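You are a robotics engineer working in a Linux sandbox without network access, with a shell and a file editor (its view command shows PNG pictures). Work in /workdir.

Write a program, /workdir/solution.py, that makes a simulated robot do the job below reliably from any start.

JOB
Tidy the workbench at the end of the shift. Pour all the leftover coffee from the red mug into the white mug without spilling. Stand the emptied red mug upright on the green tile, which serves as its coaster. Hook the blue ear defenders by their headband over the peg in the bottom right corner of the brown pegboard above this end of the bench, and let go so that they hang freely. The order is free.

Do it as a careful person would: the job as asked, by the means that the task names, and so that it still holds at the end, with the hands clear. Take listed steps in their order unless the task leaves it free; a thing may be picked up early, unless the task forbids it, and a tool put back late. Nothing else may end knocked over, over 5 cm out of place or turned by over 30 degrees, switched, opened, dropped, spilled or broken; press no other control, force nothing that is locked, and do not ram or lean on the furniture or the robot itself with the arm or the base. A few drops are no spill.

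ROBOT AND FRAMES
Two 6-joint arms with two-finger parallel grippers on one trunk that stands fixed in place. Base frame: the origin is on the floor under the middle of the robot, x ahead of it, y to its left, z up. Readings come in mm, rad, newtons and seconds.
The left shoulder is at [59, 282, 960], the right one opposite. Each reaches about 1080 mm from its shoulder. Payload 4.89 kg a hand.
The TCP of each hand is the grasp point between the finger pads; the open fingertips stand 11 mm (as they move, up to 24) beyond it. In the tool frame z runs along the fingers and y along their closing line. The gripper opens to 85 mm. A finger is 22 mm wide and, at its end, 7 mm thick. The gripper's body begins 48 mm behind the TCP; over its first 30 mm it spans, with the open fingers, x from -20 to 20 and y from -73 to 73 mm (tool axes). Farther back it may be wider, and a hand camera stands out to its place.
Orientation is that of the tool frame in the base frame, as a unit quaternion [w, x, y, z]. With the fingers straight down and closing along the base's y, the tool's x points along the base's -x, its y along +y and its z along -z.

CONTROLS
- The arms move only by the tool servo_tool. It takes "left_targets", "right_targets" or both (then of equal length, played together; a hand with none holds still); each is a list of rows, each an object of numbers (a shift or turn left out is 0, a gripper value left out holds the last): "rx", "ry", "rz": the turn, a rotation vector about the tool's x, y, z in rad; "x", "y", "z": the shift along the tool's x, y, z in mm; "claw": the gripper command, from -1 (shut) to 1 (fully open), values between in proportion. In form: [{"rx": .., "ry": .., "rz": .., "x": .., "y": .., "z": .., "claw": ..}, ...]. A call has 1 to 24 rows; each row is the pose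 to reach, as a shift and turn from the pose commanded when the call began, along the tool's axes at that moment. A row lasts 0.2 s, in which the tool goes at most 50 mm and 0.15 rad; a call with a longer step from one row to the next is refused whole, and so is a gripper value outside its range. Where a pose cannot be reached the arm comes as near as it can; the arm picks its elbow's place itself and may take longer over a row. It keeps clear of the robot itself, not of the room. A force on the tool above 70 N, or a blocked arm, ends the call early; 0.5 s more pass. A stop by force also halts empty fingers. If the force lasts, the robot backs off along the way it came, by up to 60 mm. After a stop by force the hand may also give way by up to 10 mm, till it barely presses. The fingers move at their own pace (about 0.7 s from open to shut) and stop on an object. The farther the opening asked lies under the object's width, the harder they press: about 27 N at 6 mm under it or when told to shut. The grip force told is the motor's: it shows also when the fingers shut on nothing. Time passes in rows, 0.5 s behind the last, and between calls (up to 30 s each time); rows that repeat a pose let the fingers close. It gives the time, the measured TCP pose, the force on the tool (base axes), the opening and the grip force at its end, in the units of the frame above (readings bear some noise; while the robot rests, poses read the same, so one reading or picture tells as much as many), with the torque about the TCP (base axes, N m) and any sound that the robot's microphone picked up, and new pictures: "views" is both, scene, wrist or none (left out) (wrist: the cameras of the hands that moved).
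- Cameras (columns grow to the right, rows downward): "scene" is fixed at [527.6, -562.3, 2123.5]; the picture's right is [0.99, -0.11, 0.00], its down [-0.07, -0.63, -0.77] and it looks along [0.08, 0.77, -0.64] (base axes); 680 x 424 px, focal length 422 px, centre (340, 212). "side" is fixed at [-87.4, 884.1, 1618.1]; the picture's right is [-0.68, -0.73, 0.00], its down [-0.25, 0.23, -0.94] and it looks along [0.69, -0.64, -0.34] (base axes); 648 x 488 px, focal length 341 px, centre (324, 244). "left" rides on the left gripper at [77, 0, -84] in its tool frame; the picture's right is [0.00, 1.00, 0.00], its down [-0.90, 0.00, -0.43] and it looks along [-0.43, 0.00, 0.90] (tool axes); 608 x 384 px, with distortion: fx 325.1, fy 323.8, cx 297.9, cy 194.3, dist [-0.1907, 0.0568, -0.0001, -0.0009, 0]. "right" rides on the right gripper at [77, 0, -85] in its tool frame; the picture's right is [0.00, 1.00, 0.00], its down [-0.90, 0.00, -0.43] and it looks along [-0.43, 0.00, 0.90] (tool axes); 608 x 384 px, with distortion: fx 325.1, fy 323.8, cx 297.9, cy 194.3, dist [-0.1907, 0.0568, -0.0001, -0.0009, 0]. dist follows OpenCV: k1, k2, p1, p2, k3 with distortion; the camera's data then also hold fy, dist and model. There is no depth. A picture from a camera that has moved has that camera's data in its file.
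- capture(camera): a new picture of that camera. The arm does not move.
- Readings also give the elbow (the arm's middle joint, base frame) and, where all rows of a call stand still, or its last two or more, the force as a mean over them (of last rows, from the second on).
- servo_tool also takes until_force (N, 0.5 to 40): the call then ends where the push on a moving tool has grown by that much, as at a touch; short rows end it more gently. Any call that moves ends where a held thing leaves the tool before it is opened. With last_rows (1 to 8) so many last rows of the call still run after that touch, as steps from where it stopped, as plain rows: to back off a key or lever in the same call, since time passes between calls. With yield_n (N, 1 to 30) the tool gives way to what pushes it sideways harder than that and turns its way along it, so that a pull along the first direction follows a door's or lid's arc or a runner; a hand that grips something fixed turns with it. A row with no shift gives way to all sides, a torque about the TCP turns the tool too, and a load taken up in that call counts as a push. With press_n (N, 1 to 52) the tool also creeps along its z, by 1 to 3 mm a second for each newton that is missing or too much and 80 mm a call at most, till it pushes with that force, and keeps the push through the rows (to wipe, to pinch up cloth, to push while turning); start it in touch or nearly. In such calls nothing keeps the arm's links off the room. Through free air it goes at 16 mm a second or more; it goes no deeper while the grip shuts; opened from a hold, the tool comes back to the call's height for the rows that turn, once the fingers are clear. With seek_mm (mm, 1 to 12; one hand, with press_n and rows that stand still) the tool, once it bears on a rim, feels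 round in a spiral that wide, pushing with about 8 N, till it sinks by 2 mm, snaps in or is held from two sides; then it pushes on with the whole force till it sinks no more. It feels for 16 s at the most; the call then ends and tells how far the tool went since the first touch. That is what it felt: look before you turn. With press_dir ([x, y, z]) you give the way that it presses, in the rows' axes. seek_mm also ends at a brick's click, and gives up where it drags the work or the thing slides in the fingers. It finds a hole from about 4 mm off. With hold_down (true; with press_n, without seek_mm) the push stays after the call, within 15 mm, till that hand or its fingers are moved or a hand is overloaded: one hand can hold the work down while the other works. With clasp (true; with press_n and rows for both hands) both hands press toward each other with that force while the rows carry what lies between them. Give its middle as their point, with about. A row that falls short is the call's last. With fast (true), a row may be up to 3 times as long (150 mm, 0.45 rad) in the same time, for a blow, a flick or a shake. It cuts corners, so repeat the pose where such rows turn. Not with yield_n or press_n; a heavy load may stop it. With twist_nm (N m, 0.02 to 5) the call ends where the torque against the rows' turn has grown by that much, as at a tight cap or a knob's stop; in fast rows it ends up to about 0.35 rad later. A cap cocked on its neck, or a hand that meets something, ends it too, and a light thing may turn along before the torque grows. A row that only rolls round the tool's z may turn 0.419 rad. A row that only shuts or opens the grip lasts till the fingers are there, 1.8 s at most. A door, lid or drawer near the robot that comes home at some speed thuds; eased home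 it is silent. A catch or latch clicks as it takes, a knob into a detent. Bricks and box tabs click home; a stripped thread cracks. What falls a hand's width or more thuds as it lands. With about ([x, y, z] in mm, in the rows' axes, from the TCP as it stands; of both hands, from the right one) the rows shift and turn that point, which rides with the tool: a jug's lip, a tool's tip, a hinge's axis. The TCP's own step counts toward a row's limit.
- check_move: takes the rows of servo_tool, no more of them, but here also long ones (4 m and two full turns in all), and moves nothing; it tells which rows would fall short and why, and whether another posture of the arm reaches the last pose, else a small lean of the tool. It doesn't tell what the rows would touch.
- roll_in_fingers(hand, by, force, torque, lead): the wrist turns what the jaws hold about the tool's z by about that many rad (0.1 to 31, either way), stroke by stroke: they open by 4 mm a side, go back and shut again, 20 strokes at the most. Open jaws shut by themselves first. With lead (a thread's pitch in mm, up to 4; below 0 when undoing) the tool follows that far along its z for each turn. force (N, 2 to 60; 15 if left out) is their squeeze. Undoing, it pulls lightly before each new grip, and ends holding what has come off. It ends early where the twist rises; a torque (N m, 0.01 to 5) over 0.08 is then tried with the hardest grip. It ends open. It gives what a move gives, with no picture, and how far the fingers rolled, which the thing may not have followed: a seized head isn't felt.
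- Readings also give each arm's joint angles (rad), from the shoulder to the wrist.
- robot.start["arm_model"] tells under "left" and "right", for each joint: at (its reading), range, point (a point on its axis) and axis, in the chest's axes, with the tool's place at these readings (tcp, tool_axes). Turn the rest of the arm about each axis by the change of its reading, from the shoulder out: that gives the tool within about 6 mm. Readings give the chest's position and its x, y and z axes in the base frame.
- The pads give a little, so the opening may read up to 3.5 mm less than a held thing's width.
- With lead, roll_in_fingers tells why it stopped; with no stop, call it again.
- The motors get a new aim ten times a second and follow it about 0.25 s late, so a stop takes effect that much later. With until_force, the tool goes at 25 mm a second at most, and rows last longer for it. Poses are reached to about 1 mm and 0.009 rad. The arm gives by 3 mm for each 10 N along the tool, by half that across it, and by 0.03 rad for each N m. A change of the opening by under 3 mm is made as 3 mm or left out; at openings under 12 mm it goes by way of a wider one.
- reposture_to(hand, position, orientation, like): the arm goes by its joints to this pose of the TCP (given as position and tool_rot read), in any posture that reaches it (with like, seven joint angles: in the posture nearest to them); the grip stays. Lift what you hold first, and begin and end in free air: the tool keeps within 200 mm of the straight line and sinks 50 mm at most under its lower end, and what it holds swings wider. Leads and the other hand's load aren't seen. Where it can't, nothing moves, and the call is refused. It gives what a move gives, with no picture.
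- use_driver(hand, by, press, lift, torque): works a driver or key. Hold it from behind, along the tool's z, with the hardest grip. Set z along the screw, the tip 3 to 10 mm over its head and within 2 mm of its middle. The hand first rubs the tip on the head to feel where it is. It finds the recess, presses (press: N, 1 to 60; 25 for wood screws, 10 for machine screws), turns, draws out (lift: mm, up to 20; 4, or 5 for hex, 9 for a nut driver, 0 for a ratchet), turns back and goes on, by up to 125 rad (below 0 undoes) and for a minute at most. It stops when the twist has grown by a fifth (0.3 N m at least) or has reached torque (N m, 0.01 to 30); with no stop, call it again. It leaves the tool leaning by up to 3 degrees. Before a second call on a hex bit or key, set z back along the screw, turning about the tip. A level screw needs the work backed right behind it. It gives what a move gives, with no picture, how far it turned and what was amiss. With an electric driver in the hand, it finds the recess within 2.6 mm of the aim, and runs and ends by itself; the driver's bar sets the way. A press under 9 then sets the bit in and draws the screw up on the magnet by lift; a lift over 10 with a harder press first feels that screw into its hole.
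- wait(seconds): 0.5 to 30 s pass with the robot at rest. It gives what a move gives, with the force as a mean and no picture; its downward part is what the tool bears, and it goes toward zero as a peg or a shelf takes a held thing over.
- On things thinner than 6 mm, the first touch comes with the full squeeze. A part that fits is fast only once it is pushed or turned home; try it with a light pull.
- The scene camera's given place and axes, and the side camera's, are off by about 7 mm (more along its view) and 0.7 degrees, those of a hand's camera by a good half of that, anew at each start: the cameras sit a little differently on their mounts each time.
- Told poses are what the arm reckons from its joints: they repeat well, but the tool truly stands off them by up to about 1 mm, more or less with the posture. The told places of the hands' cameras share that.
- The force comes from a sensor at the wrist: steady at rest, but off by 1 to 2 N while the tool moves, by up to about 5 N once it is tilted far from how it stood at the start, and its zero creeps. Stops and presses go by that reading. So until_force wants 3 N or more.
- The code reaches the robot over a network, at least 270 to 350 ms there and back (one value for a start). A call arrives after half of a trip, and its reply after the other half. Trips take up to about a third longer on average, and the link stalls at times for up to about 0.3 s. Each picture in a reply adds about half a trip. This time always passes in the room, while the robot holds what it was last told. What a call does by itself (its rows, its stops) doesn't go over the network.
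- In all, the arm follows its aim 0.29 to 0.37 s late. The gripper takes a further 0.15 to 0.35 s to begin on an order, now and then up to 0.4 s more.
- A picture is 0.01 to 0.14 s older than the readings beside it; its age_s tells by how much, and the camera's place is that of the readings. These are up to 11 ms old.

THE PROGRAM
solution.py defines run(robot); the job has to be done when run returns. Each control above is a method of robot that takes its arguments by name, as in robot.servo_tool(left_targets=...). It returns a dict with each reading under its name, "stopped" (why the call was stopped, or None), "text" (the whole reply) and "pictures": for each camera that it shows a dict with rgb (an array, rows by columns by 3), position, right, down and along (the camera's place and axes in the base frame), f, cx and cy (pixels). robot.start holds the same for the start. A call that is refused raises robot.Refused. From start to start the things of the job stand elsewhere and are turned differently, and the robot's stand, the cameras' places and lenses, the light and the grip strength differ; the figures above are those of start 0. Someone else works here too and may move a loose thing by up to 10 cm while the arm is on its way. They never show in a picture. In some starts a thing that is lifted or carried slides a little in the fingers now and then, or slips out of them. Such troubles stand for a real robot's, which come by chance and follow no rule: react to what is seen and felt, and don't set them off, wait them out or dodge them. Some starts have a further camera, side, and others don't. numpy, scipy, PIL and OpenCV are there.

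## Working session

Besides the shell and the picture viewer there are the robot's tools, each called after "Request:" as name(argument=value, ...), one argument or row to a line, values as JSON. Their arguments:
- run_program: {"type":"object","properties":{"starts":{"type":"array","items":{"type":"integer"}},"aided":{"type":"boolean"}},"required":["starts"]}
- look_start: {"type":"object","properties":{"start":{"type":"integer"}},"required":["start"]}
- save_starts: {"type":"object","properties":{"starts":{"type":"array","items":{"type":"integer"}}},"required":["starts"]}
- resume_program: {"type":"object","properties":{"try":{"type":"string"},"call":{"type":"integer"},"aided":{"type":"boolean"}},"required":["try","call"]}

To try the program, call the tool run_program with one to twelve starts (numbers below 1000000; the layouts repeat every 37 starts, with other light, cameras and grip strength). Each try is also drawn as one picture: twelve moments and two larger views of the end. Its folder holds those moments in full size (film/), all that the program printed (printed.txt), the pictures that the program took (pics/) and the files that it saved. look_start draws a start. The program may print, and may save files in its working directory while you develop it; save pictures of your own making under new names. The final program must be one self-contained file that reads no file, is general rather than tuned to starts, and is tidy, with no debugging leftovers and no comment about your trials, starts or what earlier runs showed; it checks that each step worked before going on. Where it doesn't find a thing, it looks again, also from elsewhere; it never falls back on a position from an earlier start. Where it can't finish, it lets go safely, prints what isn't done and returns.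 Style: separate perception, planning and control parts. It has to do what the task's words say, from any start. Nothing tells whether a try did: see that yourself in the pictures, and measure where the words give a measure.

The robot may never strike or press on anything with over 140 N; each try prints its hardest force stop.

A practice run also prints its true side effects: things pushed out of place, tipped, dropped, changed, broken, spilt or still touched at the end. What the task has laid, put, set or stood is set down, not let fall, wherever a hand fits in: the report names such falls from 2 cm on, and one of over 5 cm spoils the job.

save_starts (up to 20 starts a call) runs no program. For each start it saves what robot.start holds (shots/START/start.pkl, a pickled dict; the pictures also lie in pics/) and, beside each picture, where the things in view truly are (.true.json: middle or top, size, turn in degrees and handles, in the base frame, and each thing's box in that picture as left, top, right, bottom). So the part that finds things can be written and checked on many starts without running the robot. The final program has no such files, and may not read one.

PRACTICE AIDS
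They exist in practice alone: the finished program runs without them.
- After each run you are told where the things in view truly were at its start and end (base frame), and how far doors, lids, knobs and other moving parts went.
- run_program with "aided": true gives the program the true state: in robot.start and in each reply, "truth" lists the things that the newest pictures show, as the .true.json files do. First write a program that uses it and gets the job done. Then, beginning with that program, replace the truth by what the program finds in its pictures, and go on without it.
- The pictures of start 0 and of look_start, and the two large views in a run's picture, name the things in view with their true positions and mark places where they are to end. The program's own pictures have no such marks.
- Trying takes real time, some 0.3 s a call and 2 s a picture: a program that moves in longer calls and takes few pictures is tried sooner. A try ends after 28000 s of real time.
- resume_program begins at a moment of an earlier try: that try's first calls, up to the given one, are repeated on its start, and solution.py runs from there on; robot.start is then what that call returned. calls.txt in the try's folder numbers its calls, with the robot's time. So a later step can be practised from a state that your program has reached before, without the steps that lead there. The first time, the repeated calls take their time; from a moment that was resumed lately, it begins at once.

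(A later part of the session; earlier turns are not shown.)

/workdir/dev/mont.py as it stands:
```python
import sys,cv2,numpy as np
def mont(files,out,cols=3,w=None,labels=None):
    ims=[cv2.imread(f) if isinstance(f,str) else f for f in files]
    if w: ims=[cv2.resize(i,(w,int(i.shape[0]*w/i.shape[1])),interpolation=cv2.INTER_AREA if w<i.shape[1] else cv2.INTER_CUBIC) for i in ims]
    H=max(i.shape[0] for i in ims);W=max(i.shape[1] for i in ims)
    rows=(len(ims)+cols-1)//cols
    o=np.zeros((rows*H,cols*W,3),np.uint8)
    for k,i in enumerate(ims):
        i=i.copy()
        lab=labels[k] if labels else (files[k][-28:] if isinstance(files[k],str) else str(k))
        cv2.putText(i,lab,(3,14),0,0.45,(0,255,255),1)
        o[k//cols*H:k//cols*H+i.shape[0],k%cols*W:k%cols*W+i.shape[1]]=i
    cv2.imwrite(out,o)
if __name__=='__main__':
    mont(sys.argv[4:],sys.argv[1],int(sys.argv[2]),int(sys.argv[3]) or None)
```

View /tmp/a.png

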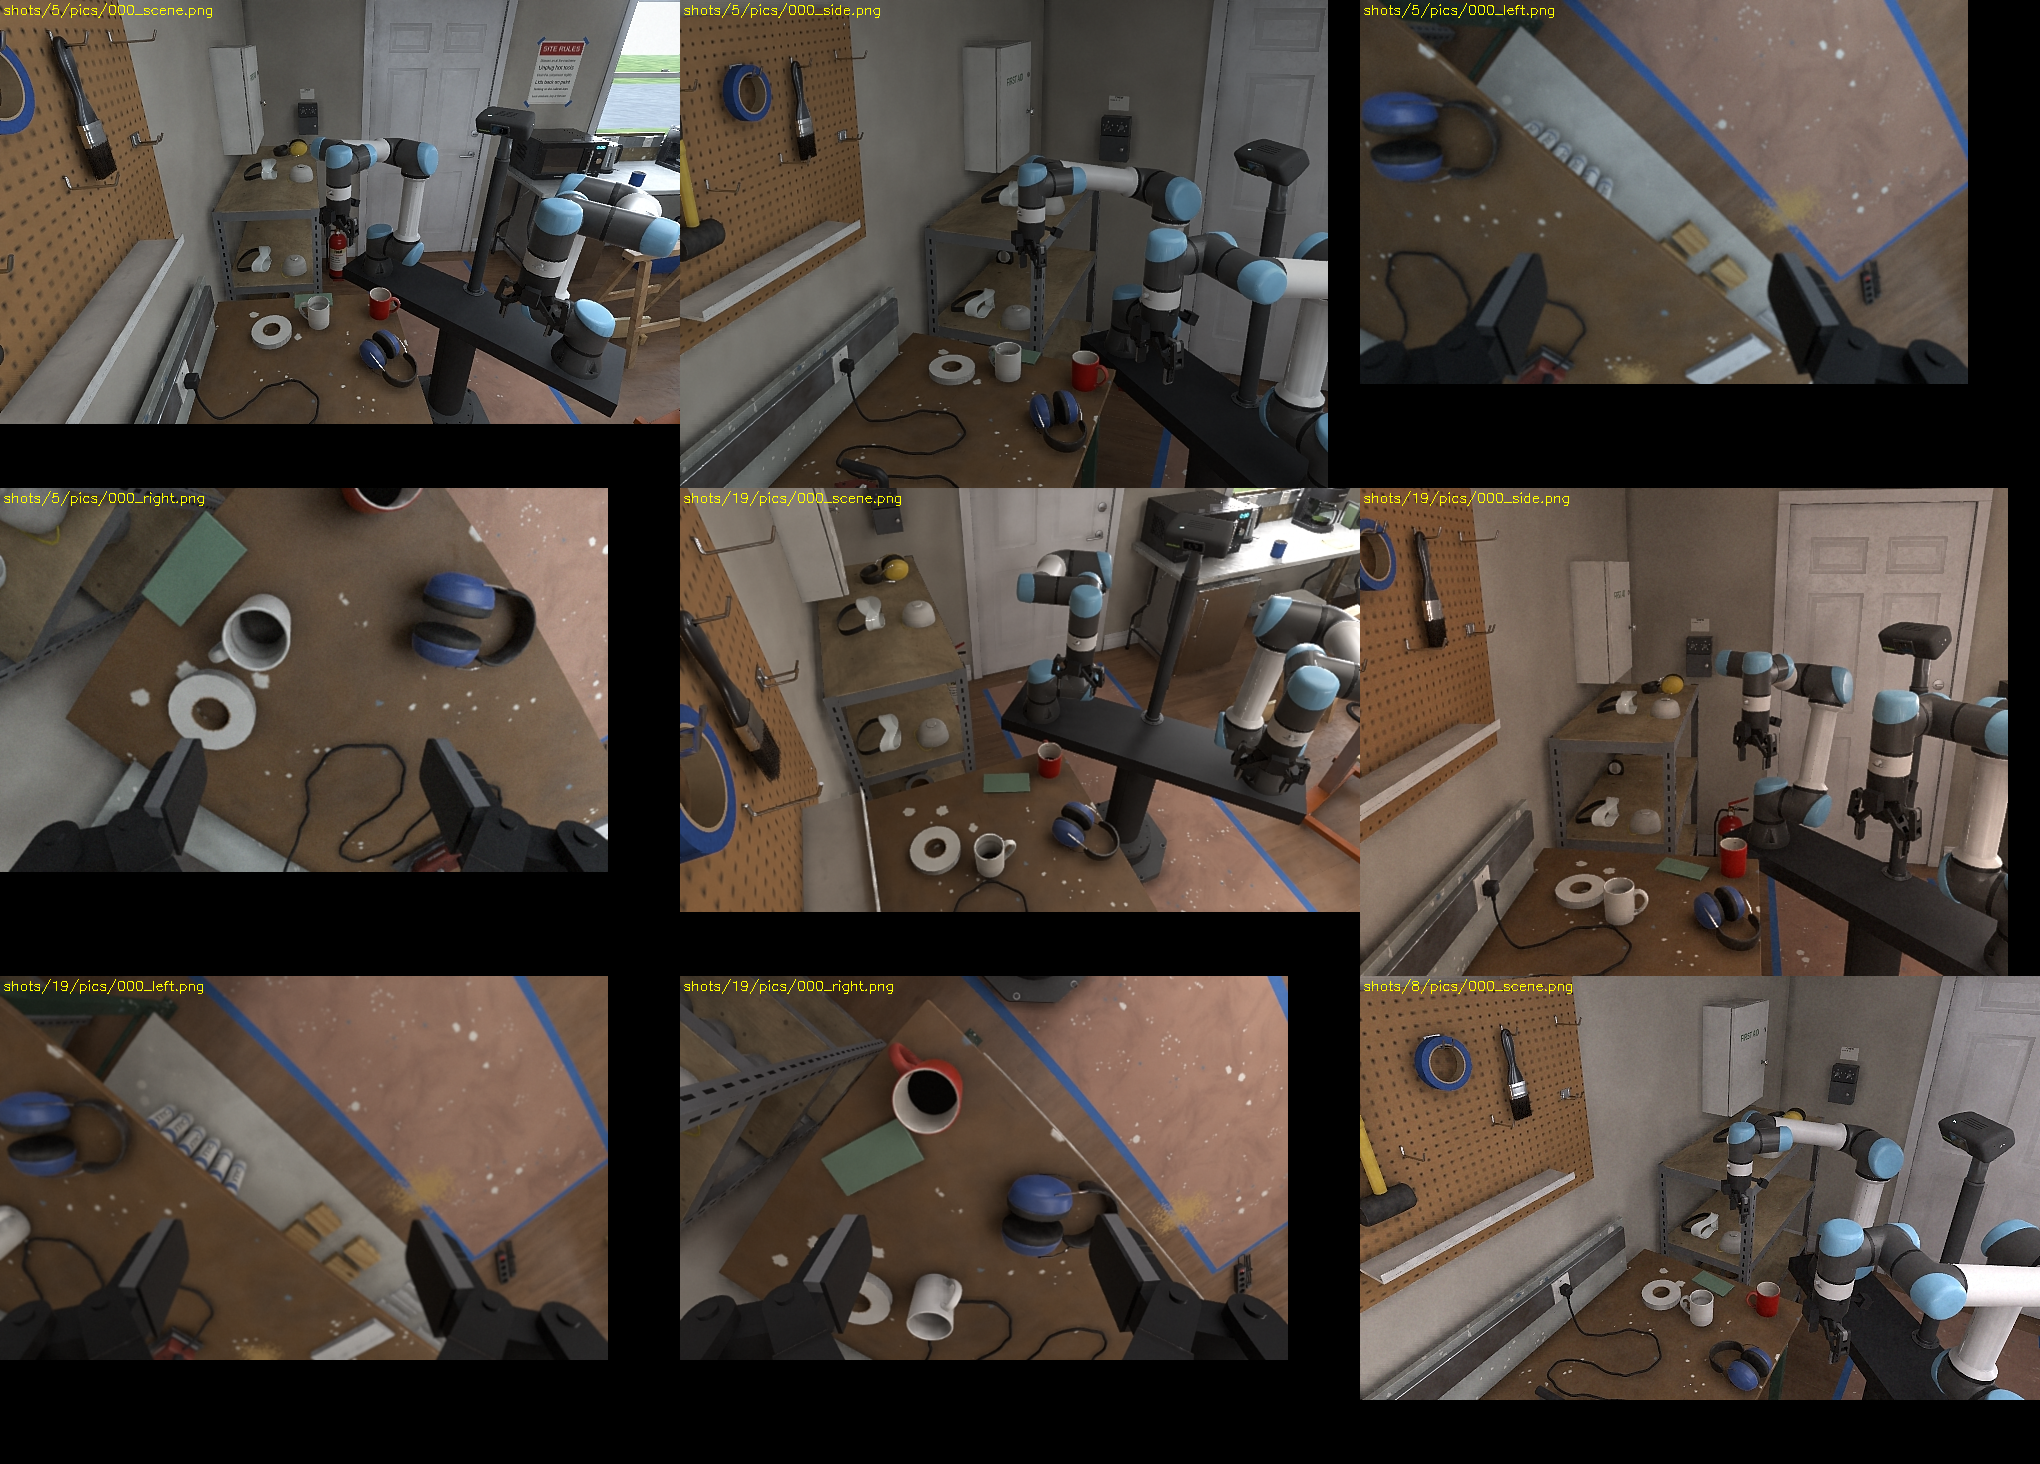

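View /tmp/b.png

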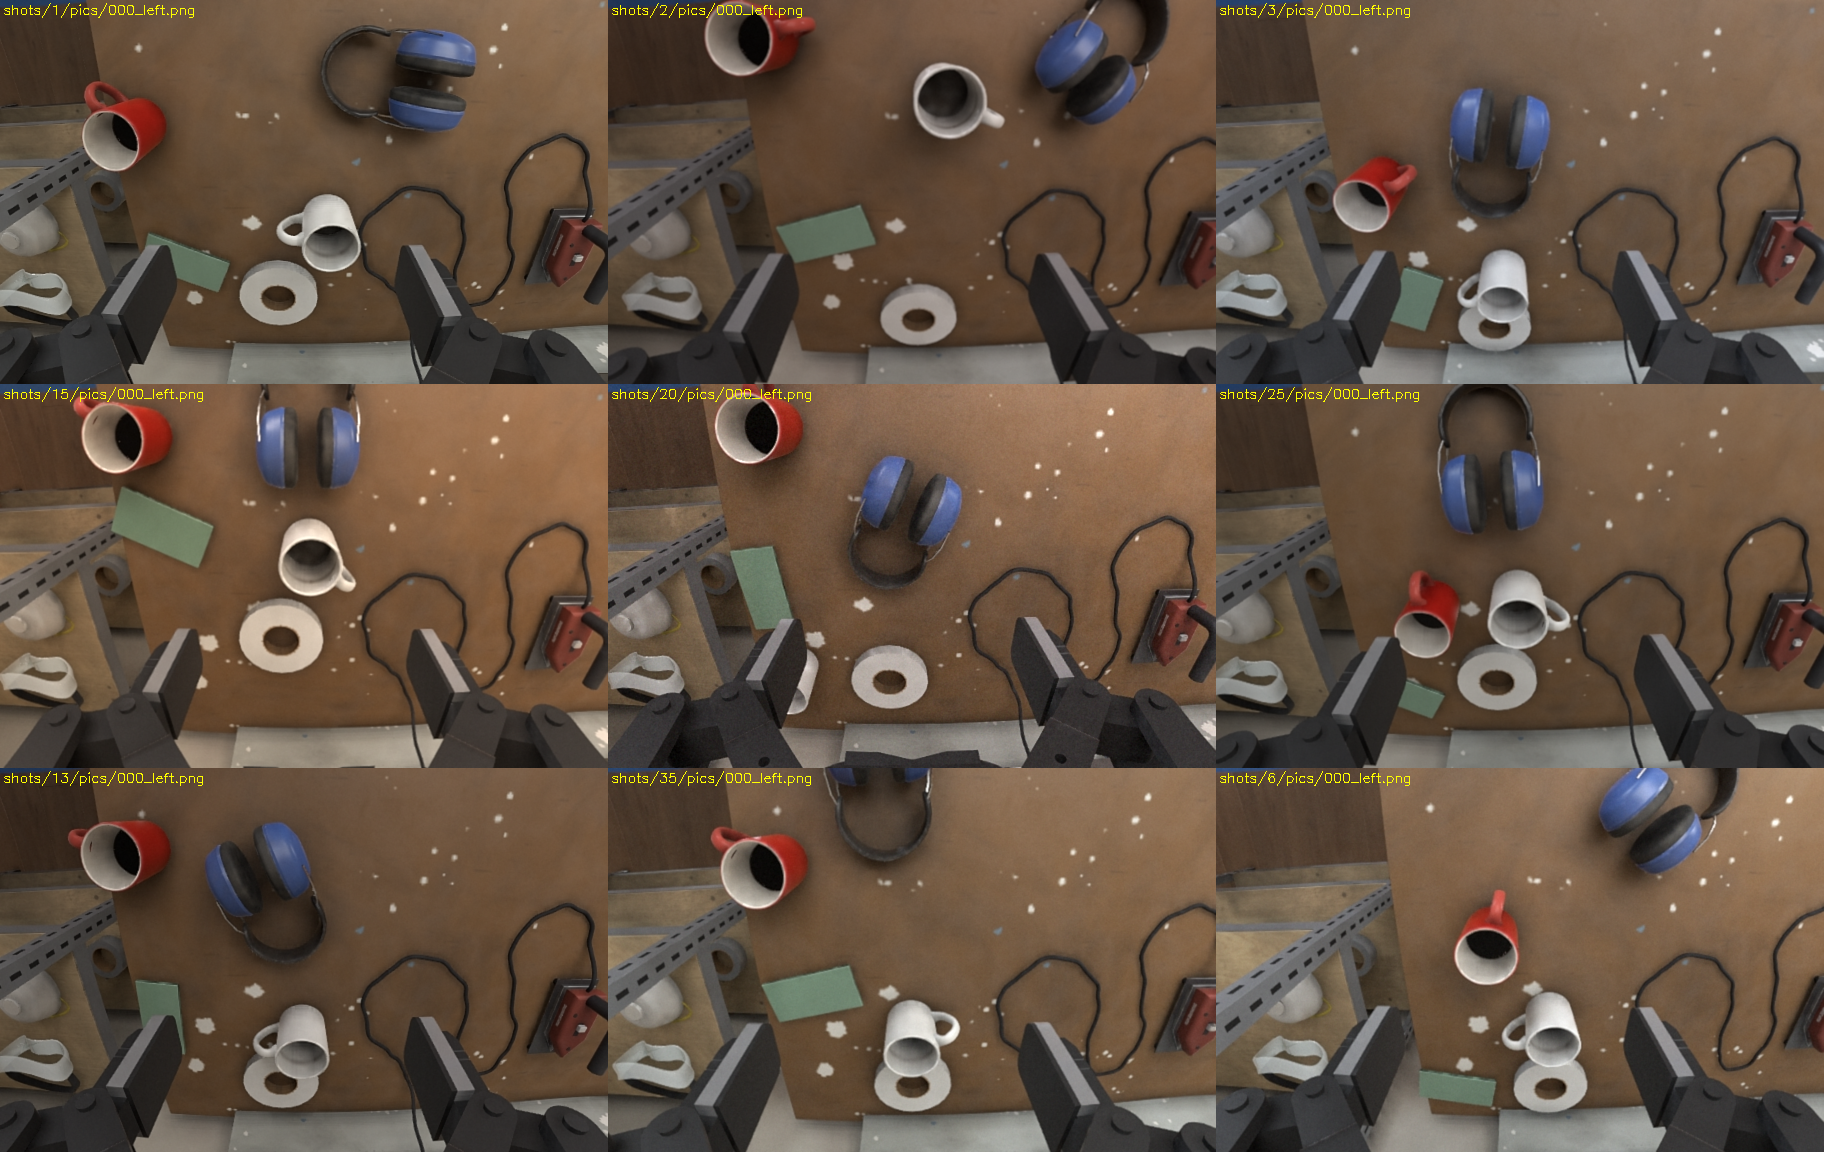

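```bash
cd /workdir; cat > dev/lib0.py <<'E'
import numpy as np, cv2, pickle
from scipy.spatial.transform import Rotation as Rot
def unit(v):
    v=np.asarray(v,float); return v/np.linalg.norm(v,axis=-1,keepdims=True)
def T_(R,p):
    T=np.eye(4);T[:3,:3]=R;T[:3,3]=p;return T
def rotv(v): return Rot.from_rotvec(v).as_matrix()
UP=np.array([0,0,1.])
CAM_R=np.array([[0,-0.9026,-0.4304],[1,0,0],[0,-0.4304,0.9026]])
CAM_T=T_(CAM_R,[77,0,-84])
class Kin:
    def __init__(s,side):
        s.s=1. if side=='left' else -1.
        s.B=np.array([60,420*s.s,960.])
    def frames(s,q):
        q=np.atleast_2d(q);k=s.s
        a=-k*q[:,0]; Z=np.zeros_like(a)
        f=np.stack([np.cos(a),np.sin(a),Z],1); m=-k*np.stack([-np.sin(a),np.cos(a),Z],1)
        up=lambda t: np.sin(t)[:,None]*f+np.cos(t)[:,None]*UP
        th=q[:,1]+q[:,2]-q[:,3]
        u=up(th+np.pi/2); d=-up(th)
        z=np.cos(q[:,4:5])*m+np.sin(q[:,4:5])*d
        x0=-u;y0=np.cross(z,x0); b=-k*q[:,5:6]
        x=np.cos(b)*x0+np.sin(b)*y0
        E=s.B+425*up(q[:,1]); W1=E+392*up(q[:,1]+q[:,2]); W=W1+134*m+100*u
        T=np.tile(np.eye(4),(len(q),1,1));T[:,:3,0]=x;T[:,:3,1]=np.cross(z,x);T[:,:3,2]=z;T[:,:3,3]=W+242*z
        return T,E,W1,W,m,u
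    def fk(s,q): return s.frames(q)[0][0]
    def ik(s,T,flip=1):
        T=np.asarray(T).reshape(-1,4,4);k=s.s
        z=T[:,:3,2];W=T[:,:3,3]-242*z-s.B
        r=np.hypot(W[:,0],W[:,1]); ok=r>140
        a=np.arctan2(W[:,1],W[:,0])+k*np.arcsin(np.clip(134/r,-1,1));Z=np.zeros_like(a)
        f=np.stack([np.cos(a),np.sin(a),Z],1); m=-k*np.stack([-np.sin(a),np.cos(a),Z],1)
        q6=flip*np.arccos(np.clip((m*z).sum(1),-1,1))
        th=np.arctan2(-flip*(z*f).sum(1),-flip*z[:,2])
        u=np.cos(th)[:,None]*f-np.sin(th)[:,None]*UP
        P=W-100*u; h=(P*f).sum(1);v=P[:,2]
        c=(h*h+v*v-425**2-392**2)/(2*425*392); ok&=abs(c)<1
        q4=np.arccos(np.clip(c,-1,1)); q2=np.arctan2(h,v)-np.arctan2(392*np.sin(q4),425+392*np.cos(q4))
        q5=(q2+q4-th+1.3)%(2*np.pi)-1.3
        x=T[:,:3,0]; b=np.arctan2((x*np.cross(z,-u)).sum(1),-(x*u).sum(1))
        q=np.stack([-k*a,q2,q4,q5,q6,-k*b],1)
        ok&=(q>LO).all(1)&(q<HI).all(1)
        return q,ok
LO=np.array([-2.96,-1.65,0.035,-1.15,-2.96,-3.05]);HI=np.array([2.96,1.95,2.86,4.76,2.96,3.05])
def look(eye,at,down):
    al=unit(np.array(at,float)-eye); r=unit(np.cross(down,al)); d=np.cross(al,r)
    return T_(np.stack([r,d,al],1),eye)@np.linalg.inv(CAM_T)
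class Arm:
    def __init__(s,robot,side):
        s.r=robot;s.side=side;s.st=robot.start;s.kin=Kin(side);s.n=0
    @property
    def T(s):
        w,x,y,z=s.st[s.side+'_tool_rot'];return T_(Rot.from_quat([x,y,z,w]).as_matrix(),s.st[s.side+'_position'])
    @property
    def q(s): return np.delete(np.array(s.st[s.side+'_joint angles']),2)
    def rows(s,Ts,claw=None):
        I=np.linalg.inv(s.T);o=[]
        for T in Ts:
            D=I@T;v=Rot.from_matrix(D[:3,:3]).as_rotvec()
            d=dict(zip(('x','y','z','rx','ry','rz'),map(float,[*D[:3,3],*v])))
            if claw is not None:d['claw']=claw
            o.append(d)
        return o
    def play(s,Ts,claw=None,**k):
        for i in range(0,len(Ts),24):
            s.st=s.r.servo_tool(**{s.side+'_targets':s.rows(Ts[i:i+24],claw)},**k)
            if s.st['stopped']: print('STOP',s.st['stopped']);return False
        return True
    def line(s,T,v=40,w=0.12,claw=None,ease=True,**k):
        A=s.T;rv=Rot.from_matrix(A[:3,:3].T@T[:3,:3]).as_rotvec();dp=T[:3,3]-A[:3,3]
        n=max(1,int(np.ceil((1.5 if ease else 1)*max(np.linalg.norm(dp)/v,np.linalg.norm(rv)/w))))
        t=np.arange(1,n+1)/n
        if ease:t=t*t*(3-2*t)
        return s.play([T_(A[:3,:3]@rotv(rv*x),A[:3,3]+dp*x) for x in t],claw,**k)
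    def joint(s,T,flip=1):
        q,ok=s.kin.ik(T,flip)
        if not ok[0]: print('no ik',q);return False
        Ts=s.kin.frames(np.linspace(s.q,q[0],400))[0]
        dp=np.linalg.norm(np.diff(Ts[:,:3,3],axis=0),axis=1);dr=Rot.from_matrix(Ts[:-1,:3,:3].transpose(0,2,1)@Ts[1:,:3,:3]).magnitude()
        c=np.r_[0,np.cumsum(np.maximum(dp/38,dr/0.11))];n=int(np.ceil(c[-1]))+1
        return s.play([Ts[min(399,np.searchsorted(c,c[-1]*(i+1)/n))] for i in range(n)]+[T])
    def grip(s,c,n=3):
        s.st=s.r.servo_tool(**{s.side+'_targets':[{'claw':c}]*n})
    def snap(s,cam=None):
        s.st=s.r.capture(camera=cam or s.side);return s.st['pictures'][cam or s.side]
    def show(s,t=''):
        g=lambda k:s.st.get(s.side+'_'+k)
        print(t,s.st['time_s'],g('position'),'F',g('contact_force'),'M',g('moment'),'w',g('gripper_width'),g('grip_force'),'q',s.q.tolist(),s.st['stopped'])
E
cat > dev/e1.py <<'E'
def run(robot):
    a=Arm(robot,'left');P=[]
    print(a.kin.fk(a.q).round(3),a.T.round(3),a.kin.ik(a.T))
    def go(eye,at,down):
        T=look(np.array(eye,float),at,np.array(down,float))
        if a.joint(T) is False: return
        a.show(); print(' fk err',(a.kin.fk(a.q)-a.T)[:3,3].round(1),'tgt err',(T-a.T)[:3,3].round(1))
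        p=a.snap();P.append((p,a.T))
    X=[1,0,0]
    go([600,250,1400],[720,250,860],X)
    print(a.st['text'])
    go([400,440,1120],[412,444,860],X)
    go([330,440,1080],[412,444,880],X)
    go([540,440,1100],[412,444,880],X)
    go([430,580,1100],[412,444,880],[0,-1,0])
    go([400,300,1100],[412,444,880],[0,1,0])
    go([600,150,1150],[601,136,900],X)
    go([500,230,1080],[601,136,900],[1,-1,0])
    go([740,290,1150],[758,300,900],X)
    go([450,250,1300],[750,-100,1000],X)
    go([450,300,1350],[1050,350,1200],UP)
    go([500,380,1450],[1050,380,1500],UP)
    go([800,380,1440],[1030,382,1540],UP)
    go([800,230,1400],[1030,382,1540],UP)
    go([800,560,1400],[1030,382,1540],UP)
    go([720,380,1560],[1030,382,1600],UP)
    pickle.dump(P,open('views.pkl','wb'))
E
cat > dev/chk.py <<'E'
import sys;sys.path.insert(0,'dev')
from lib0 import *
k=Kin('left');X=[1,0,0]
import re
for l in open('dev/e1.py'):
    m=re.match(r'\s+go(\(.*\))',l)
    if m:
        e,at,d=eval(m.group(1));T=look(np.array(e,float),at,np.array(d,float));q,ok=k.ik(T);print(ok,q.round(2),T[:3,3].round(),abs(k.fk(q)-T).max().round(3),k.frames(q)[2].round())
for s in('left','right'):
    k=Kin(s);q=[0.00908, -0.06632, 1.41215, 1.34617, 1.57027, 0.00995];print(k.fk(q).round(3),k.ik(k.fk(q)))
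E
python3 dev/chk.py; cat dev/lib0.py dev/e1.py > solution.py
```

```text
[False] [[0.05 0.75 0.   0.53 1.56 0.05]] [ 656.  250. 1301.] 2.93 [[ 618.  389. 1556.]]
[ True] [[-0.33 -0.04  1.9   1.49  1.71 -0.3 ]] [ 438.  442. 1013.] 0.008 [[ 401.  535. 1272.]]
[ True] [[-0.43 -0.34  2.23  1.85  1.61 -0.43]] [402. 442. 992.] 0.008 [[ 269.  517. 1238.]]
[ True] [[-0.24  0.52  1.37  0.93  1.78 -0.12]] [514. 442. 989.] 0.007 [[ 627.  556. 1207.]]
[ True] [[-0.6  -0.25  2.07  1.68  1.53 -2.17]] [ 424.  494. 1025.] 0.008 [[ 286.  575. 1278.]]
[ True] [[-0.22 -0.42  2.22  1.89  1.69  1.35]] [ 404.  388. 1027.] 0.008 [[ 265.  465. 1258.]]
[ True] [[0.19 0.58 1.03 1.18 1.44 0.15]] [ 634.  144. 1041.] 0.008 [[ 672.  305. 1301.]]
[ True] [[ 0.18  0.09  1.87  2.16  1.48 -0.59]] [ 567.  166. 1014.] 0.008 [[ 455.  346. 1232.]]
[ True] [[0.   0.9  0.46 0.99 1.61 0.02]] [ 781.  294. 1044.] 0.008 [[ 776.  419. 1305.]]
[ True] [[-0.21 -0.15  1.64  1.45  0.7  -0.16]] [ 537.  194. 1252.] 0.013 [[ 380.  487. 1413.]]
[ True] [[-0.03 -0.32  1.72  2.27  1.62  0.04]] [ 563.  309. 1356.] 0.006 [[ 310.  426. 1433.]]
[ True] [[-0.31 -0.28  1.55  2.47  1.28 -0.11]] [ 605.  380. 1493.] 0.008 [[ 304.  497. 1484.]]
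[ True] [[-0.16  0.45  0.92  2.9   1.42 -0.01]] [ 887.  381. 1514.] 0.008 [[ 620.  510. 1423.]]
[ True] [[ 0.23  0.71  0.63  2.95  2.38 -0.03]] [ 868.  275. 1479.] 0.012 [[ 700.  272. 1373.]]
[ True] [[-0.57  0.67  0.69  2.94  0.34  0.01]] [ 866.  509. 1477.] 0.021 [[ 603.  770. 1376.]]
[ True] [[-0.18  0.43  0.47  2.16  1.41 -0.05]] [ 824.  381. 1607.] 0.008 [[ 539.  506. 1587.]]
[[-1.000000e+00 -1.000000e-03  0.000000e+00  5.128030e+02]
 [-1.000000e-03  1.000000e+00 -1.000000e-03  2.817560e+02]
 [-0.000000e+00 -1.000000e-03 -1.000000e+00  1.229545e+03]
 [ 0.000000e+00  0.000000e+00  0.000000e+00  1.000000e+00]] (array([[ 0.00908, -0.06632,  1.41215,  1.34617,  1.57027,  0.00995]]), array([ True]))
[[-1.000000e+00  1.000000e-03  0.000000e+00  5.128030e+02]
 [ 1.000000e-03  1.000000e+00  1.000000e-03 -2.817560e+02]
 [-0.000000e+00  1.000000e-03 -1.000000e+00  1.229545e+03]
 [ 0.000000e+00  0.000000e+00  0.000000e+00  1.000000e+00]] (array([[ 0.00908, -0.06632,  1.41215,  1.34617,  1.57027,  0.00995]]), array([ True]))
```

```bash
cd /workdir; sed -i 's/^CAM_R=.*/CAM_R=Rot.from_matrix([[0,-0.9026,-0.4304],[1,0,0],[0,-0.4304,0.9026]]).as_matrix()/' dev/lib0.py; sed -i 's/go(\[600,250,1400\],\[720,250,860\],X)/go([560,250,1340],[680,250,860],X)/' dev/e1.py; python3 dev/chk.py | head -1; cat dev/lib0.py dev/e1.py > solution.py
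```

```text
[ True] [[0.06 0.37 0.83 1.   1.56 0.06]] [ 619.  250. 1242.] 0.0 [[ 577.  390. 1499.]]
```

Request:
run_program(
  starts=[0],
  aided=true,
)

```text
start 0: the program crashed; ended at 3 s after 2 calls; force stops 0; side effects: none; picture: runs/003_start0/film.png
truly, at the start (base frame, mm): mug middle [601.0, 136.0, 907.0], turned -105.0 degrees; mug middle [758.0, 300.0, 907.0], turned 0.0 degrees; subway tile middle [881.0, 111.0, 864.0], turned 106.0 degrees; ear defenders middle [412.0, 444.0, 901.0], turned 164.0 degrees; bottom right south pegboard hook top [995.0, 382.0, 1602.0], turned -90.0 degrees; dust mask middle [691.0, -413.0, 1228.0], turned -94.0 degrees; safety goggles middle [884.0, -447.0, 1233.0], turned -84.0 degrees; dust mask middle [737.0, -189.0, 862.0], turned -80.0 degrees
truly, at the end (base frame, mm): mug middle [601.0, 136.0, 907.0], turned -105.0 degrees; mug middle [758.0, 300.0, 907.0], turned 0.0 degrees; subway tile middle [881.0, 111.0, 864.0], turned 106.0 degrees; ear defenders middle [412.0, 444.0, 901.0], turned 164.0 degrees; bottom right south pegboard hook top [995.0, 382.0, 1602.0], turned -90.0 degrees; dust mask middle [691.0, -413.0, 1228.0], turned -94.0 degrees; safety goggles middle [884.0, -447.0, 1233.0], turned -84.0 degrees; dust mask middle [737.0, -189.0, 862.0], turned -80.0 degrees
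[[-1.000000e+00 -1.000000e-03  0.000000e+00  5.128840e+02]
 [-1.000000e-03  1.000000e+00  0.000000e+00  2.819680e+02]
 [-0.000000e+00  0.000000e+00 -1.000000e+00  1.229455e+03]
 [ 0.000000e+00  0.000000e+00  0.000000e+00  1.000000e+00]] [[-1.0000e+00 -2.0000e-03  0.0000e+00  5.1270e+02]
 [-2.0000e-03  1.0000e+00  0.0000e+00  2.8190e+02]
 [-0.0000e+00  0.0000e+00 -1.0000e+00  1.2294e+03]
 [ 0.0000e+00  0.0000e+00  0.0000e+00  1.0000e+00]] (array([[ 0.00904442, -0.06644001,  1.41255038,  1.34611037,  1.57079633,
         0.01104442]]), array([ True]))
 1.9 [618.7, 249.8, 1242.1] F [-0.1, -0.5, -0.2] M [0.06, -0.01, -0.02] w 85.1 0.0 q [0.059, 0.368, 0.831, 0.998, 1.559, 0.058] None
 fk err [ 0.   0.1 -0.2] tgt err [0.1 0.2 0.3]
Traceback (most recent call last):
  File "solution.py", line 100, in run
    go([560,250,1340],[680,250,860],X)
    ~~^^^^^^^^^^^^^^^^^^^^^^^^^^^^^^^^
  File "solution.py", line 98, in go
    p=a.snap();P.append((p,a.T))
                           ^^^
  File "solution.py", line 55, in T
    w,x,y,z=s.st[s.side+'_tool_rot'];return T_(Rot.from_quat([x,y,z,w]).as_matrix(),s.st[s.side+'_position'])
            ~~~~^^^^^^^^^^^^^^^^^^^^
KeyError: 'left_tool_rot'
```

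Request:
run_program(
  starts=[0],
  aided=true,
)

```text
start 0: the program ran to its end; ended at 65 s after 33 calls; force stops 0; side effects: none; picture: runs/004_start0/film.png
truly, at the start (base frame, mm): mug middle [601.0, 136.0, 907.0], turned -105.0 degrees; mug middle [758.0, 300.0, 907.0], turned 0.0 degrees; subway tile middle [881.0, 111.0, 864.0], turned 106.0 degrees; ear defenders middle [412.0, 444.0, 901.0], turned 164.0 degrees; bottom right south pegboard hook top [995.0, 382.0, 1602.0], turned -90.0 degrees; dust mask middle [691.0, -413.0, 1228.0], turned -94.0 degrees; safety goggles middle [884.0, -447.0, 1233.0], turned -84.0 degrees; dust mask middle [737.0, -189.0, 862.0], turned -80.0 degrees
truly, at the end (base frame, mm): mug middle [601.0, 136.0, 907.0], turned -105.0 degrees; mug middle [758.0, 300.0, 907.0], turned 0.0 degrees; subway tile middle [881.0, 111.0, 864.0], turned 106.0 degrees; ear defenders middle [412.0, 444.0, 901.0], turned 164.0 degrees; bottom right south pegboard hook top [995.0, 382.0, 1602.0], turned -90.0 degrees; dust mask middle [691.0, -413.0, 1228.0], turned -94.0 degrees; paint brush middle [1010.0, 559.0, 1700.0], turned 180.0 degrees; safety goggles middle [884.0, -447.0, 1233.0], turned -84.0 degrees; masking tape middle [1005.0, 737.0, 1768.0], turned 80.0 degrees; dust mask middle [737.0, -189.0, 862.0], turned -80.0 degrees
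 -0.5] M [0.05, 0.01, 0.0] w 85.1 0.2 q [-0.436, -0.339, 2.225, 1.84, 1.609, -0.436] None
 fk err [0.3 0.1 0.9] tgt err [-0.4 -0.2 -0.4]
 12.2 [513.7, 442.4, 988.5] F [-1.2, -1.4, 2.0] M [0.06, -0.31, -0.17] w 85.1 0.1 q [-0.237, 0.517, 1.372, 0.932, 1.775, -0.122] None
 fk err [ 0.  -0.2  0.1] tgt err [ 0.3 -0.4  0.6]
 17.7 [424.1, 494.1, 1025.9] F [-0.2, -0.6, -0.4] M [0.09, -0.04, 0.0] w 85.1 0.1 q [-0.599, -0.253, 2.063, 1.682, 1.531, -2.169] None
 fk err [-0.   0.5  0.1] tgt err [-0.2  0.4 -0.9]
 26.4 [403.0, 387.3, 1027.9] F [0.0, 0.6, -0.3] M [-0.07, 0.01, -0.01] w 85.1 0.2 q [-0.218, -0.422, 2.222, 1.885, 1.686, 1.351] None
 fk err [-0.1 -0.1 -0.3] tgt err [ 1.   0.2 -0.8]
 31.5 [633.7, 144.0, 1040.2] F [-0.6, -0.6, 0.5] M [0.06, -0.09, -0.02] w 85.1 0.1 q [0.185, 0.576, 1.035, 1.185, 1.44, 0.147] None
 fk err [0.4 0.1 0.7] tgt err [ 0.1 -0.1  1.1]
 35.4 [567.2, 166.0, 1014.0] F [0.5, 0.1, -0.1] M [-0.02, 0.07, -0.01] w 85.1 0.1 q [0.185, 0.094, 1.871, 2.152, 1.477, -0.6] None
 fk err [-0.4 -0.2  0.4] tgt err [-0.3 -0.3 -0.2]
 39.4 [781.0, 295.1, 1043.6] F [-0.3, -0.4, 0.1] M [0.03, -0.05, -0.01] w 85.1 0.0 q [0.0, 0.895, 0.471, 0.997, 1.609, 0.017] None
 fk err [0.4 0.1 0.4] tgt err [ 0.1 -0.9  0.2]
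 43.3 [538.1, 193.8, 1252.9] F [0.1, 0.4, 1.1] M [0.06, 0.06, -0.02] w 85.1 0.1 q [-0.204, -0.145, 1.63, 1.442, 0.705, -0.164] None
 fk err [-0.1  0.   0.3] tgt err [-0.7  0.7 -0.5]
 47.5 [563.1, 309.5, 1356.5] F [-0.2, 2.0, 0.8] M [-0.19, 0.1, -0.23] w 85.1 0.1 q [-0.028, -0.326, 1.716, 2.271, 1.611, 0.04] None
 fk err [-0.2  0.3 -0.1] tgt err [ 0.3 -0.1 -0.5]
 50.4 [604.8, 380.0, 1493.4] F [0.1, 2.5, 2.3] M [-0.15, 0.36, -0.36] w 85.1 0.1 q [-0.309, -0.286, 1.557, 2.475, 1.279, -0.115] None
 fk err [-0.1  0.2  0.3] tgt err [ 0.7  0.  -0.3]
 53.9 [886.9, 381.7, 1513.3] F [0.1, 3.1, 3.4] M [-0.05, 0.56, -0.45] w 85.1 0.0 q [-0.161, 0.445, 0.92, 2.896, 1.419, -0.003] None
 fk err [-0.3 -0.3  0.8] tgt err [-0.3 -0.9  0.7]
 57.0 [868.9, 274.8, 1478.7] F [-0.8, 3.3, 3.7] M [-0.3, 0.52, -0.46] w 85.1 0.1 q [0.229, 0.712, 0.627, 2.953, 2.388, -0.031] None
 fk err [-0.4  0.4  0.2] tgt err [-0.4  0.4  0.4]
 61.3 [866.5, 509.7, 1477.9] F [0.8, 2.4, 3.3] M [0.26, 0.42, -0.35] w 85.1 0.0 q [-0.574, 0.668, 0.686, 2.923, 0.337, 0.0] None
 fk err [ 0.2  0.4 -0.1] tgt err [-0.3 -0.9 -0.6]
 64.7 [822.9, 379.5, 1607.2] F [-0.2, 3.1, 2.4] M [-0.14, 0.37, -0.44] w 85.1 0.1 q [-0.175, 0.428, 0.483, 2.166, 1.412, -0.051] None
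 fk err [0.  0.5 0.6] tgt err [ 0.9  1.2 -0.2]
```

```bash
cd /workdir; ls runs/004_start0 runs/004_start0/pics; head -c 4000 runs/004_start0/printed.txt; head -5 runs/004_start0/calls.txt; f=$(ls runs/004_start0/pics/*left.png | tail -16); python3 dev/mont.py /tmp/a.png 3 0 $(echo $f | cut -d' ' -f1-9);  python3 dev/mont.py /tmp/b.png 3 0 $(echo $f | cut -d' ' -f10-16)
```

```text
runs/004_start0:
calls.txt
film
film.png
pics
printed.txt
solution.py
views.pkl

runs/004_start0/pics:
000_left.json
000_left.png
000_right.json
000_right.png
000_scene.json
000_scene.png
000_side.json
000_side.png
002_left.json
002_left.png
005_left.json
005_left.png
007_left.json
007_left.png
010_left.json
010_left.png
013_left.json
013_left.png
017_left.json
017_left.png
020_left.json
020_left.png
022_left.json
022_left.png
025_left.json
025_left.png
027_left.json
027_left.png
030_left.json
030_left.png
032_left.json
032_left.png
035_left.json
035_left.png
037_left.json
037_left.png
040_left.json
040_left.png
042_left.json
042_left.png
[[-1.000000e+00 -1.000000e-03  0.000000e+00  5.128840e+02]
 [-1.000000e-03  1.000000e+00  0.000000e+00  2.819680e+02]
 [-0.000000e+00  0.000000e+00 -1.000000e+00  1.229455e+03]
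 [ 0.000000e+00  0.000000e+00  0.000000e+00  1.000000e+00]] [[-1.0000e+00 -2.0000e-03  0.0000e+00  5.1270e+02]
 [-2.0000e-03  1.0000e+00  0.0000e+00  2.8190e+02]
 [-0.0000e+00  0.0000e+00 -1.0000e+00  1.2294e+03]
 [ 0.0000e+00  0.0000e+00  0.0000e+00  1.0000e+00]] (array([[ 0.00904442, -0.06644001,  1.41255038,  1.34611037,  1.57079633,
         0.01104442]]), array([ True]))
 1.9 [618.7, 249.8, 1242.1] F [-0.1, -0.5, -0.2] M [0.06, -0.01, -0.02] w 85.1 0.0 q [0.059, 0.368, 0.831, 0.998, 1.559, 0.058] None
 fk err [ 0.   0.1 -0.2] tgt err [0.1 0.2 0.3]
time_s: 1.9
left_position: [618.7, 249.8, 1242.1]
left_tool_rot: [-0.1, 0.0, 0.995, 0.0]
left_contact_force: [-0.1, -0.5, -0.2]
left_moment: [0.06, -0.01, -0.02]
left_gripper_width: 85.1
left_grip_force: 0.0
left_joint angles: [0.059, 0.368, 0.0, 0.831, 0.998, 1.559, 0.058]
left_elbow: [211.9, 403.9, 1357.0]
right_position: [512.9, -282.3, 1229.4]
right_tool_rot: [0.0, 0.0, 1.0, 0.0]
right_contact_force: [0.3, -0.3, 0.1]
right_moment: [0.04, 0.04, 0.0]
right_gripper_width: 85.1
right_grip_force: 0.0
right_joint angles: [0.009, -0.066, 0.0, 1.412, 1.346, 1.571, 0.009]
right_elbow: [31.9, -413.1, 1384.0]
left joints allow a turn about the tool's z of: [2.967, -2.967]
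chest position: [0.0, 0.1, 960.0]
chest axes: [[1.0, -0.0001, 0.0], [0.0001, 1.0, -0.0001], [0.0, 0.0001, 1.0]] dict_keys(['stopped', 'text', 'taken', 'truth', 'pictures']) taken [{'name': 'mug', 'centre': [601.0, 136.0, 907.0], 'size': [116.0, 78.0, 95.0], 'yaw': -105.0, 'tilt': 0, 'foot_top_z': [860.0, 955.0], 'handles': [[587.0, 84.0, 915.0]]}, {'name': 'mug', 'centre': [758.0, 300.0, 907.0], 'size': [116.0, 78.0, 95.0], 'yaw': 0.0, 'tilt': 0, 'foot_top_z': [860.0, 955.0], 'handles': [[812.0, 300.0, 915.0]]}, {'name': 'subway tile', 'centre': [881.0, 111.0, 864.0], 'size': [150.0, 75.0, 8.0], 'yaw': 106.0, 'tilt': 0, 'foot_top_z': [860.0, 868.0]}, {'name': 'ear defenders', 'centre': [412.0, 444.0, 901.0], 'size': [126.0, 191.0, 82.0], 'yaw': 164.0, 'tilt': 0, 'foot_top_z': [860.0, 942.0], 'handles': [[388.0, 358.0, 877.0]]}, {'name': 'bottom right south pegboard hook', 'top': [995.0, 382.0, 1602.0], 'size': [6.0, 25.0], 'yaw': -90.0}, {'name': 'dust mask', 'centre': [691.0, -413.0, 1228.0], 'size': [122.0, 116.0, 63.0], 'yaw': -94.0, 'tilt': 0, 'foot_top_z': [1196.0, 1259.0]}, {'name': 'safety goggles', 'centre': [884.0, -447.0, 1233.0], 'size': [164.0, 159.0, 76.0], 'yaw': -84.0, 'tilt': 1, 'foot_top_z': [1195.0, 1272.0]}, {'name': 'dust mask', 'centre': [737.0, -189.0, 862.0], 'size': [122.0, 116.0, 63.0], 'yaw': -80.0, 'tilt': 0, 'foot_top_z': [831.0, 894.0]}]
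 5.8 [438.6, 441.6, 1012.7] F [-0.5, -1.0, 0.0] M [0.13, -0.06, -0.05] w 85.1 0.1 q [-0.325, -0.038, 1.901, 1.491, 1.709, -0.293] None
 fk err [-0.3 -0.4 -0.6] tgt err [-0.3  0.1  0. ]
 8.5 [402.6, 442.0, 992.2] F [0.0, -0.3, -0.5] M [0.05, 0.01, 0.0] w 85.1 0.2 q [-0.436, -0.339, 2.225, 1.84, 1.609, -0.436] None
 fk err [0.3 0.1 0.9] tgt err [-0.4 -0.2 -0.4]
 12.2 [513.7, 442.4, 988.5] F [-1.2, -1.4, 2.0] M [0.06, -0.31, -0.17] w 85.1 0.1 q [-0.237, 0.517, 1.372, 0.932, 1.775, -0.122] None
 fk err [ 0.  -0.2  0.1] tgt err [ 0.3 -0.4  0.6]
 17.7 [424.1, 494.1, 1025.9] F [-0.2, -0.6, -0.4] M [0.09, -0.04, 0.0] w 85.1 0.1 q [-0.599, -0.253, 2.063, 1.682, 1.531, -2.169] None
 fk err [-0.   0.5  0.1] tgt err [-0.2  0.4 -0.9]
 26.4 [403.0, 387.3, 1027.9] F [0.0, 0.6, -0.3] M [-0.07, 0.01, -0.01] w 85.1 0.2 q [-0.218, -0.422, 2.222, 1.885, 1.686, 1.351] None
 fk err [-0.1 -0.1 -0.3] tgt err [ 1.   0.2 -0.8]
 31.5 [633.7, 144.0, 1040.2] F [-0.6, -0.6, 0.5] M [0.06, -0.09, -0.02] w 85.1 0.1 q [0.185, 0.576, 1.035, 1.185, 1.44, 0.147] None
 fk err [0.4 0.1 0.7] tgt err [ 0.1 -0.1  1.1]
 35.4 [567.2, 166.0, 1014.0] F [0.5, 0.1, -0.1] M [-0.02, 0.07, -0.01] w 85.1 0.1 q [0.185, 0.094, 1.871, 21 1.9 s servo_tool
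2 2.2 s capture
3 5.8 s servo_tool
4 6.1 s capture
5 8.5 s servo_tool
```

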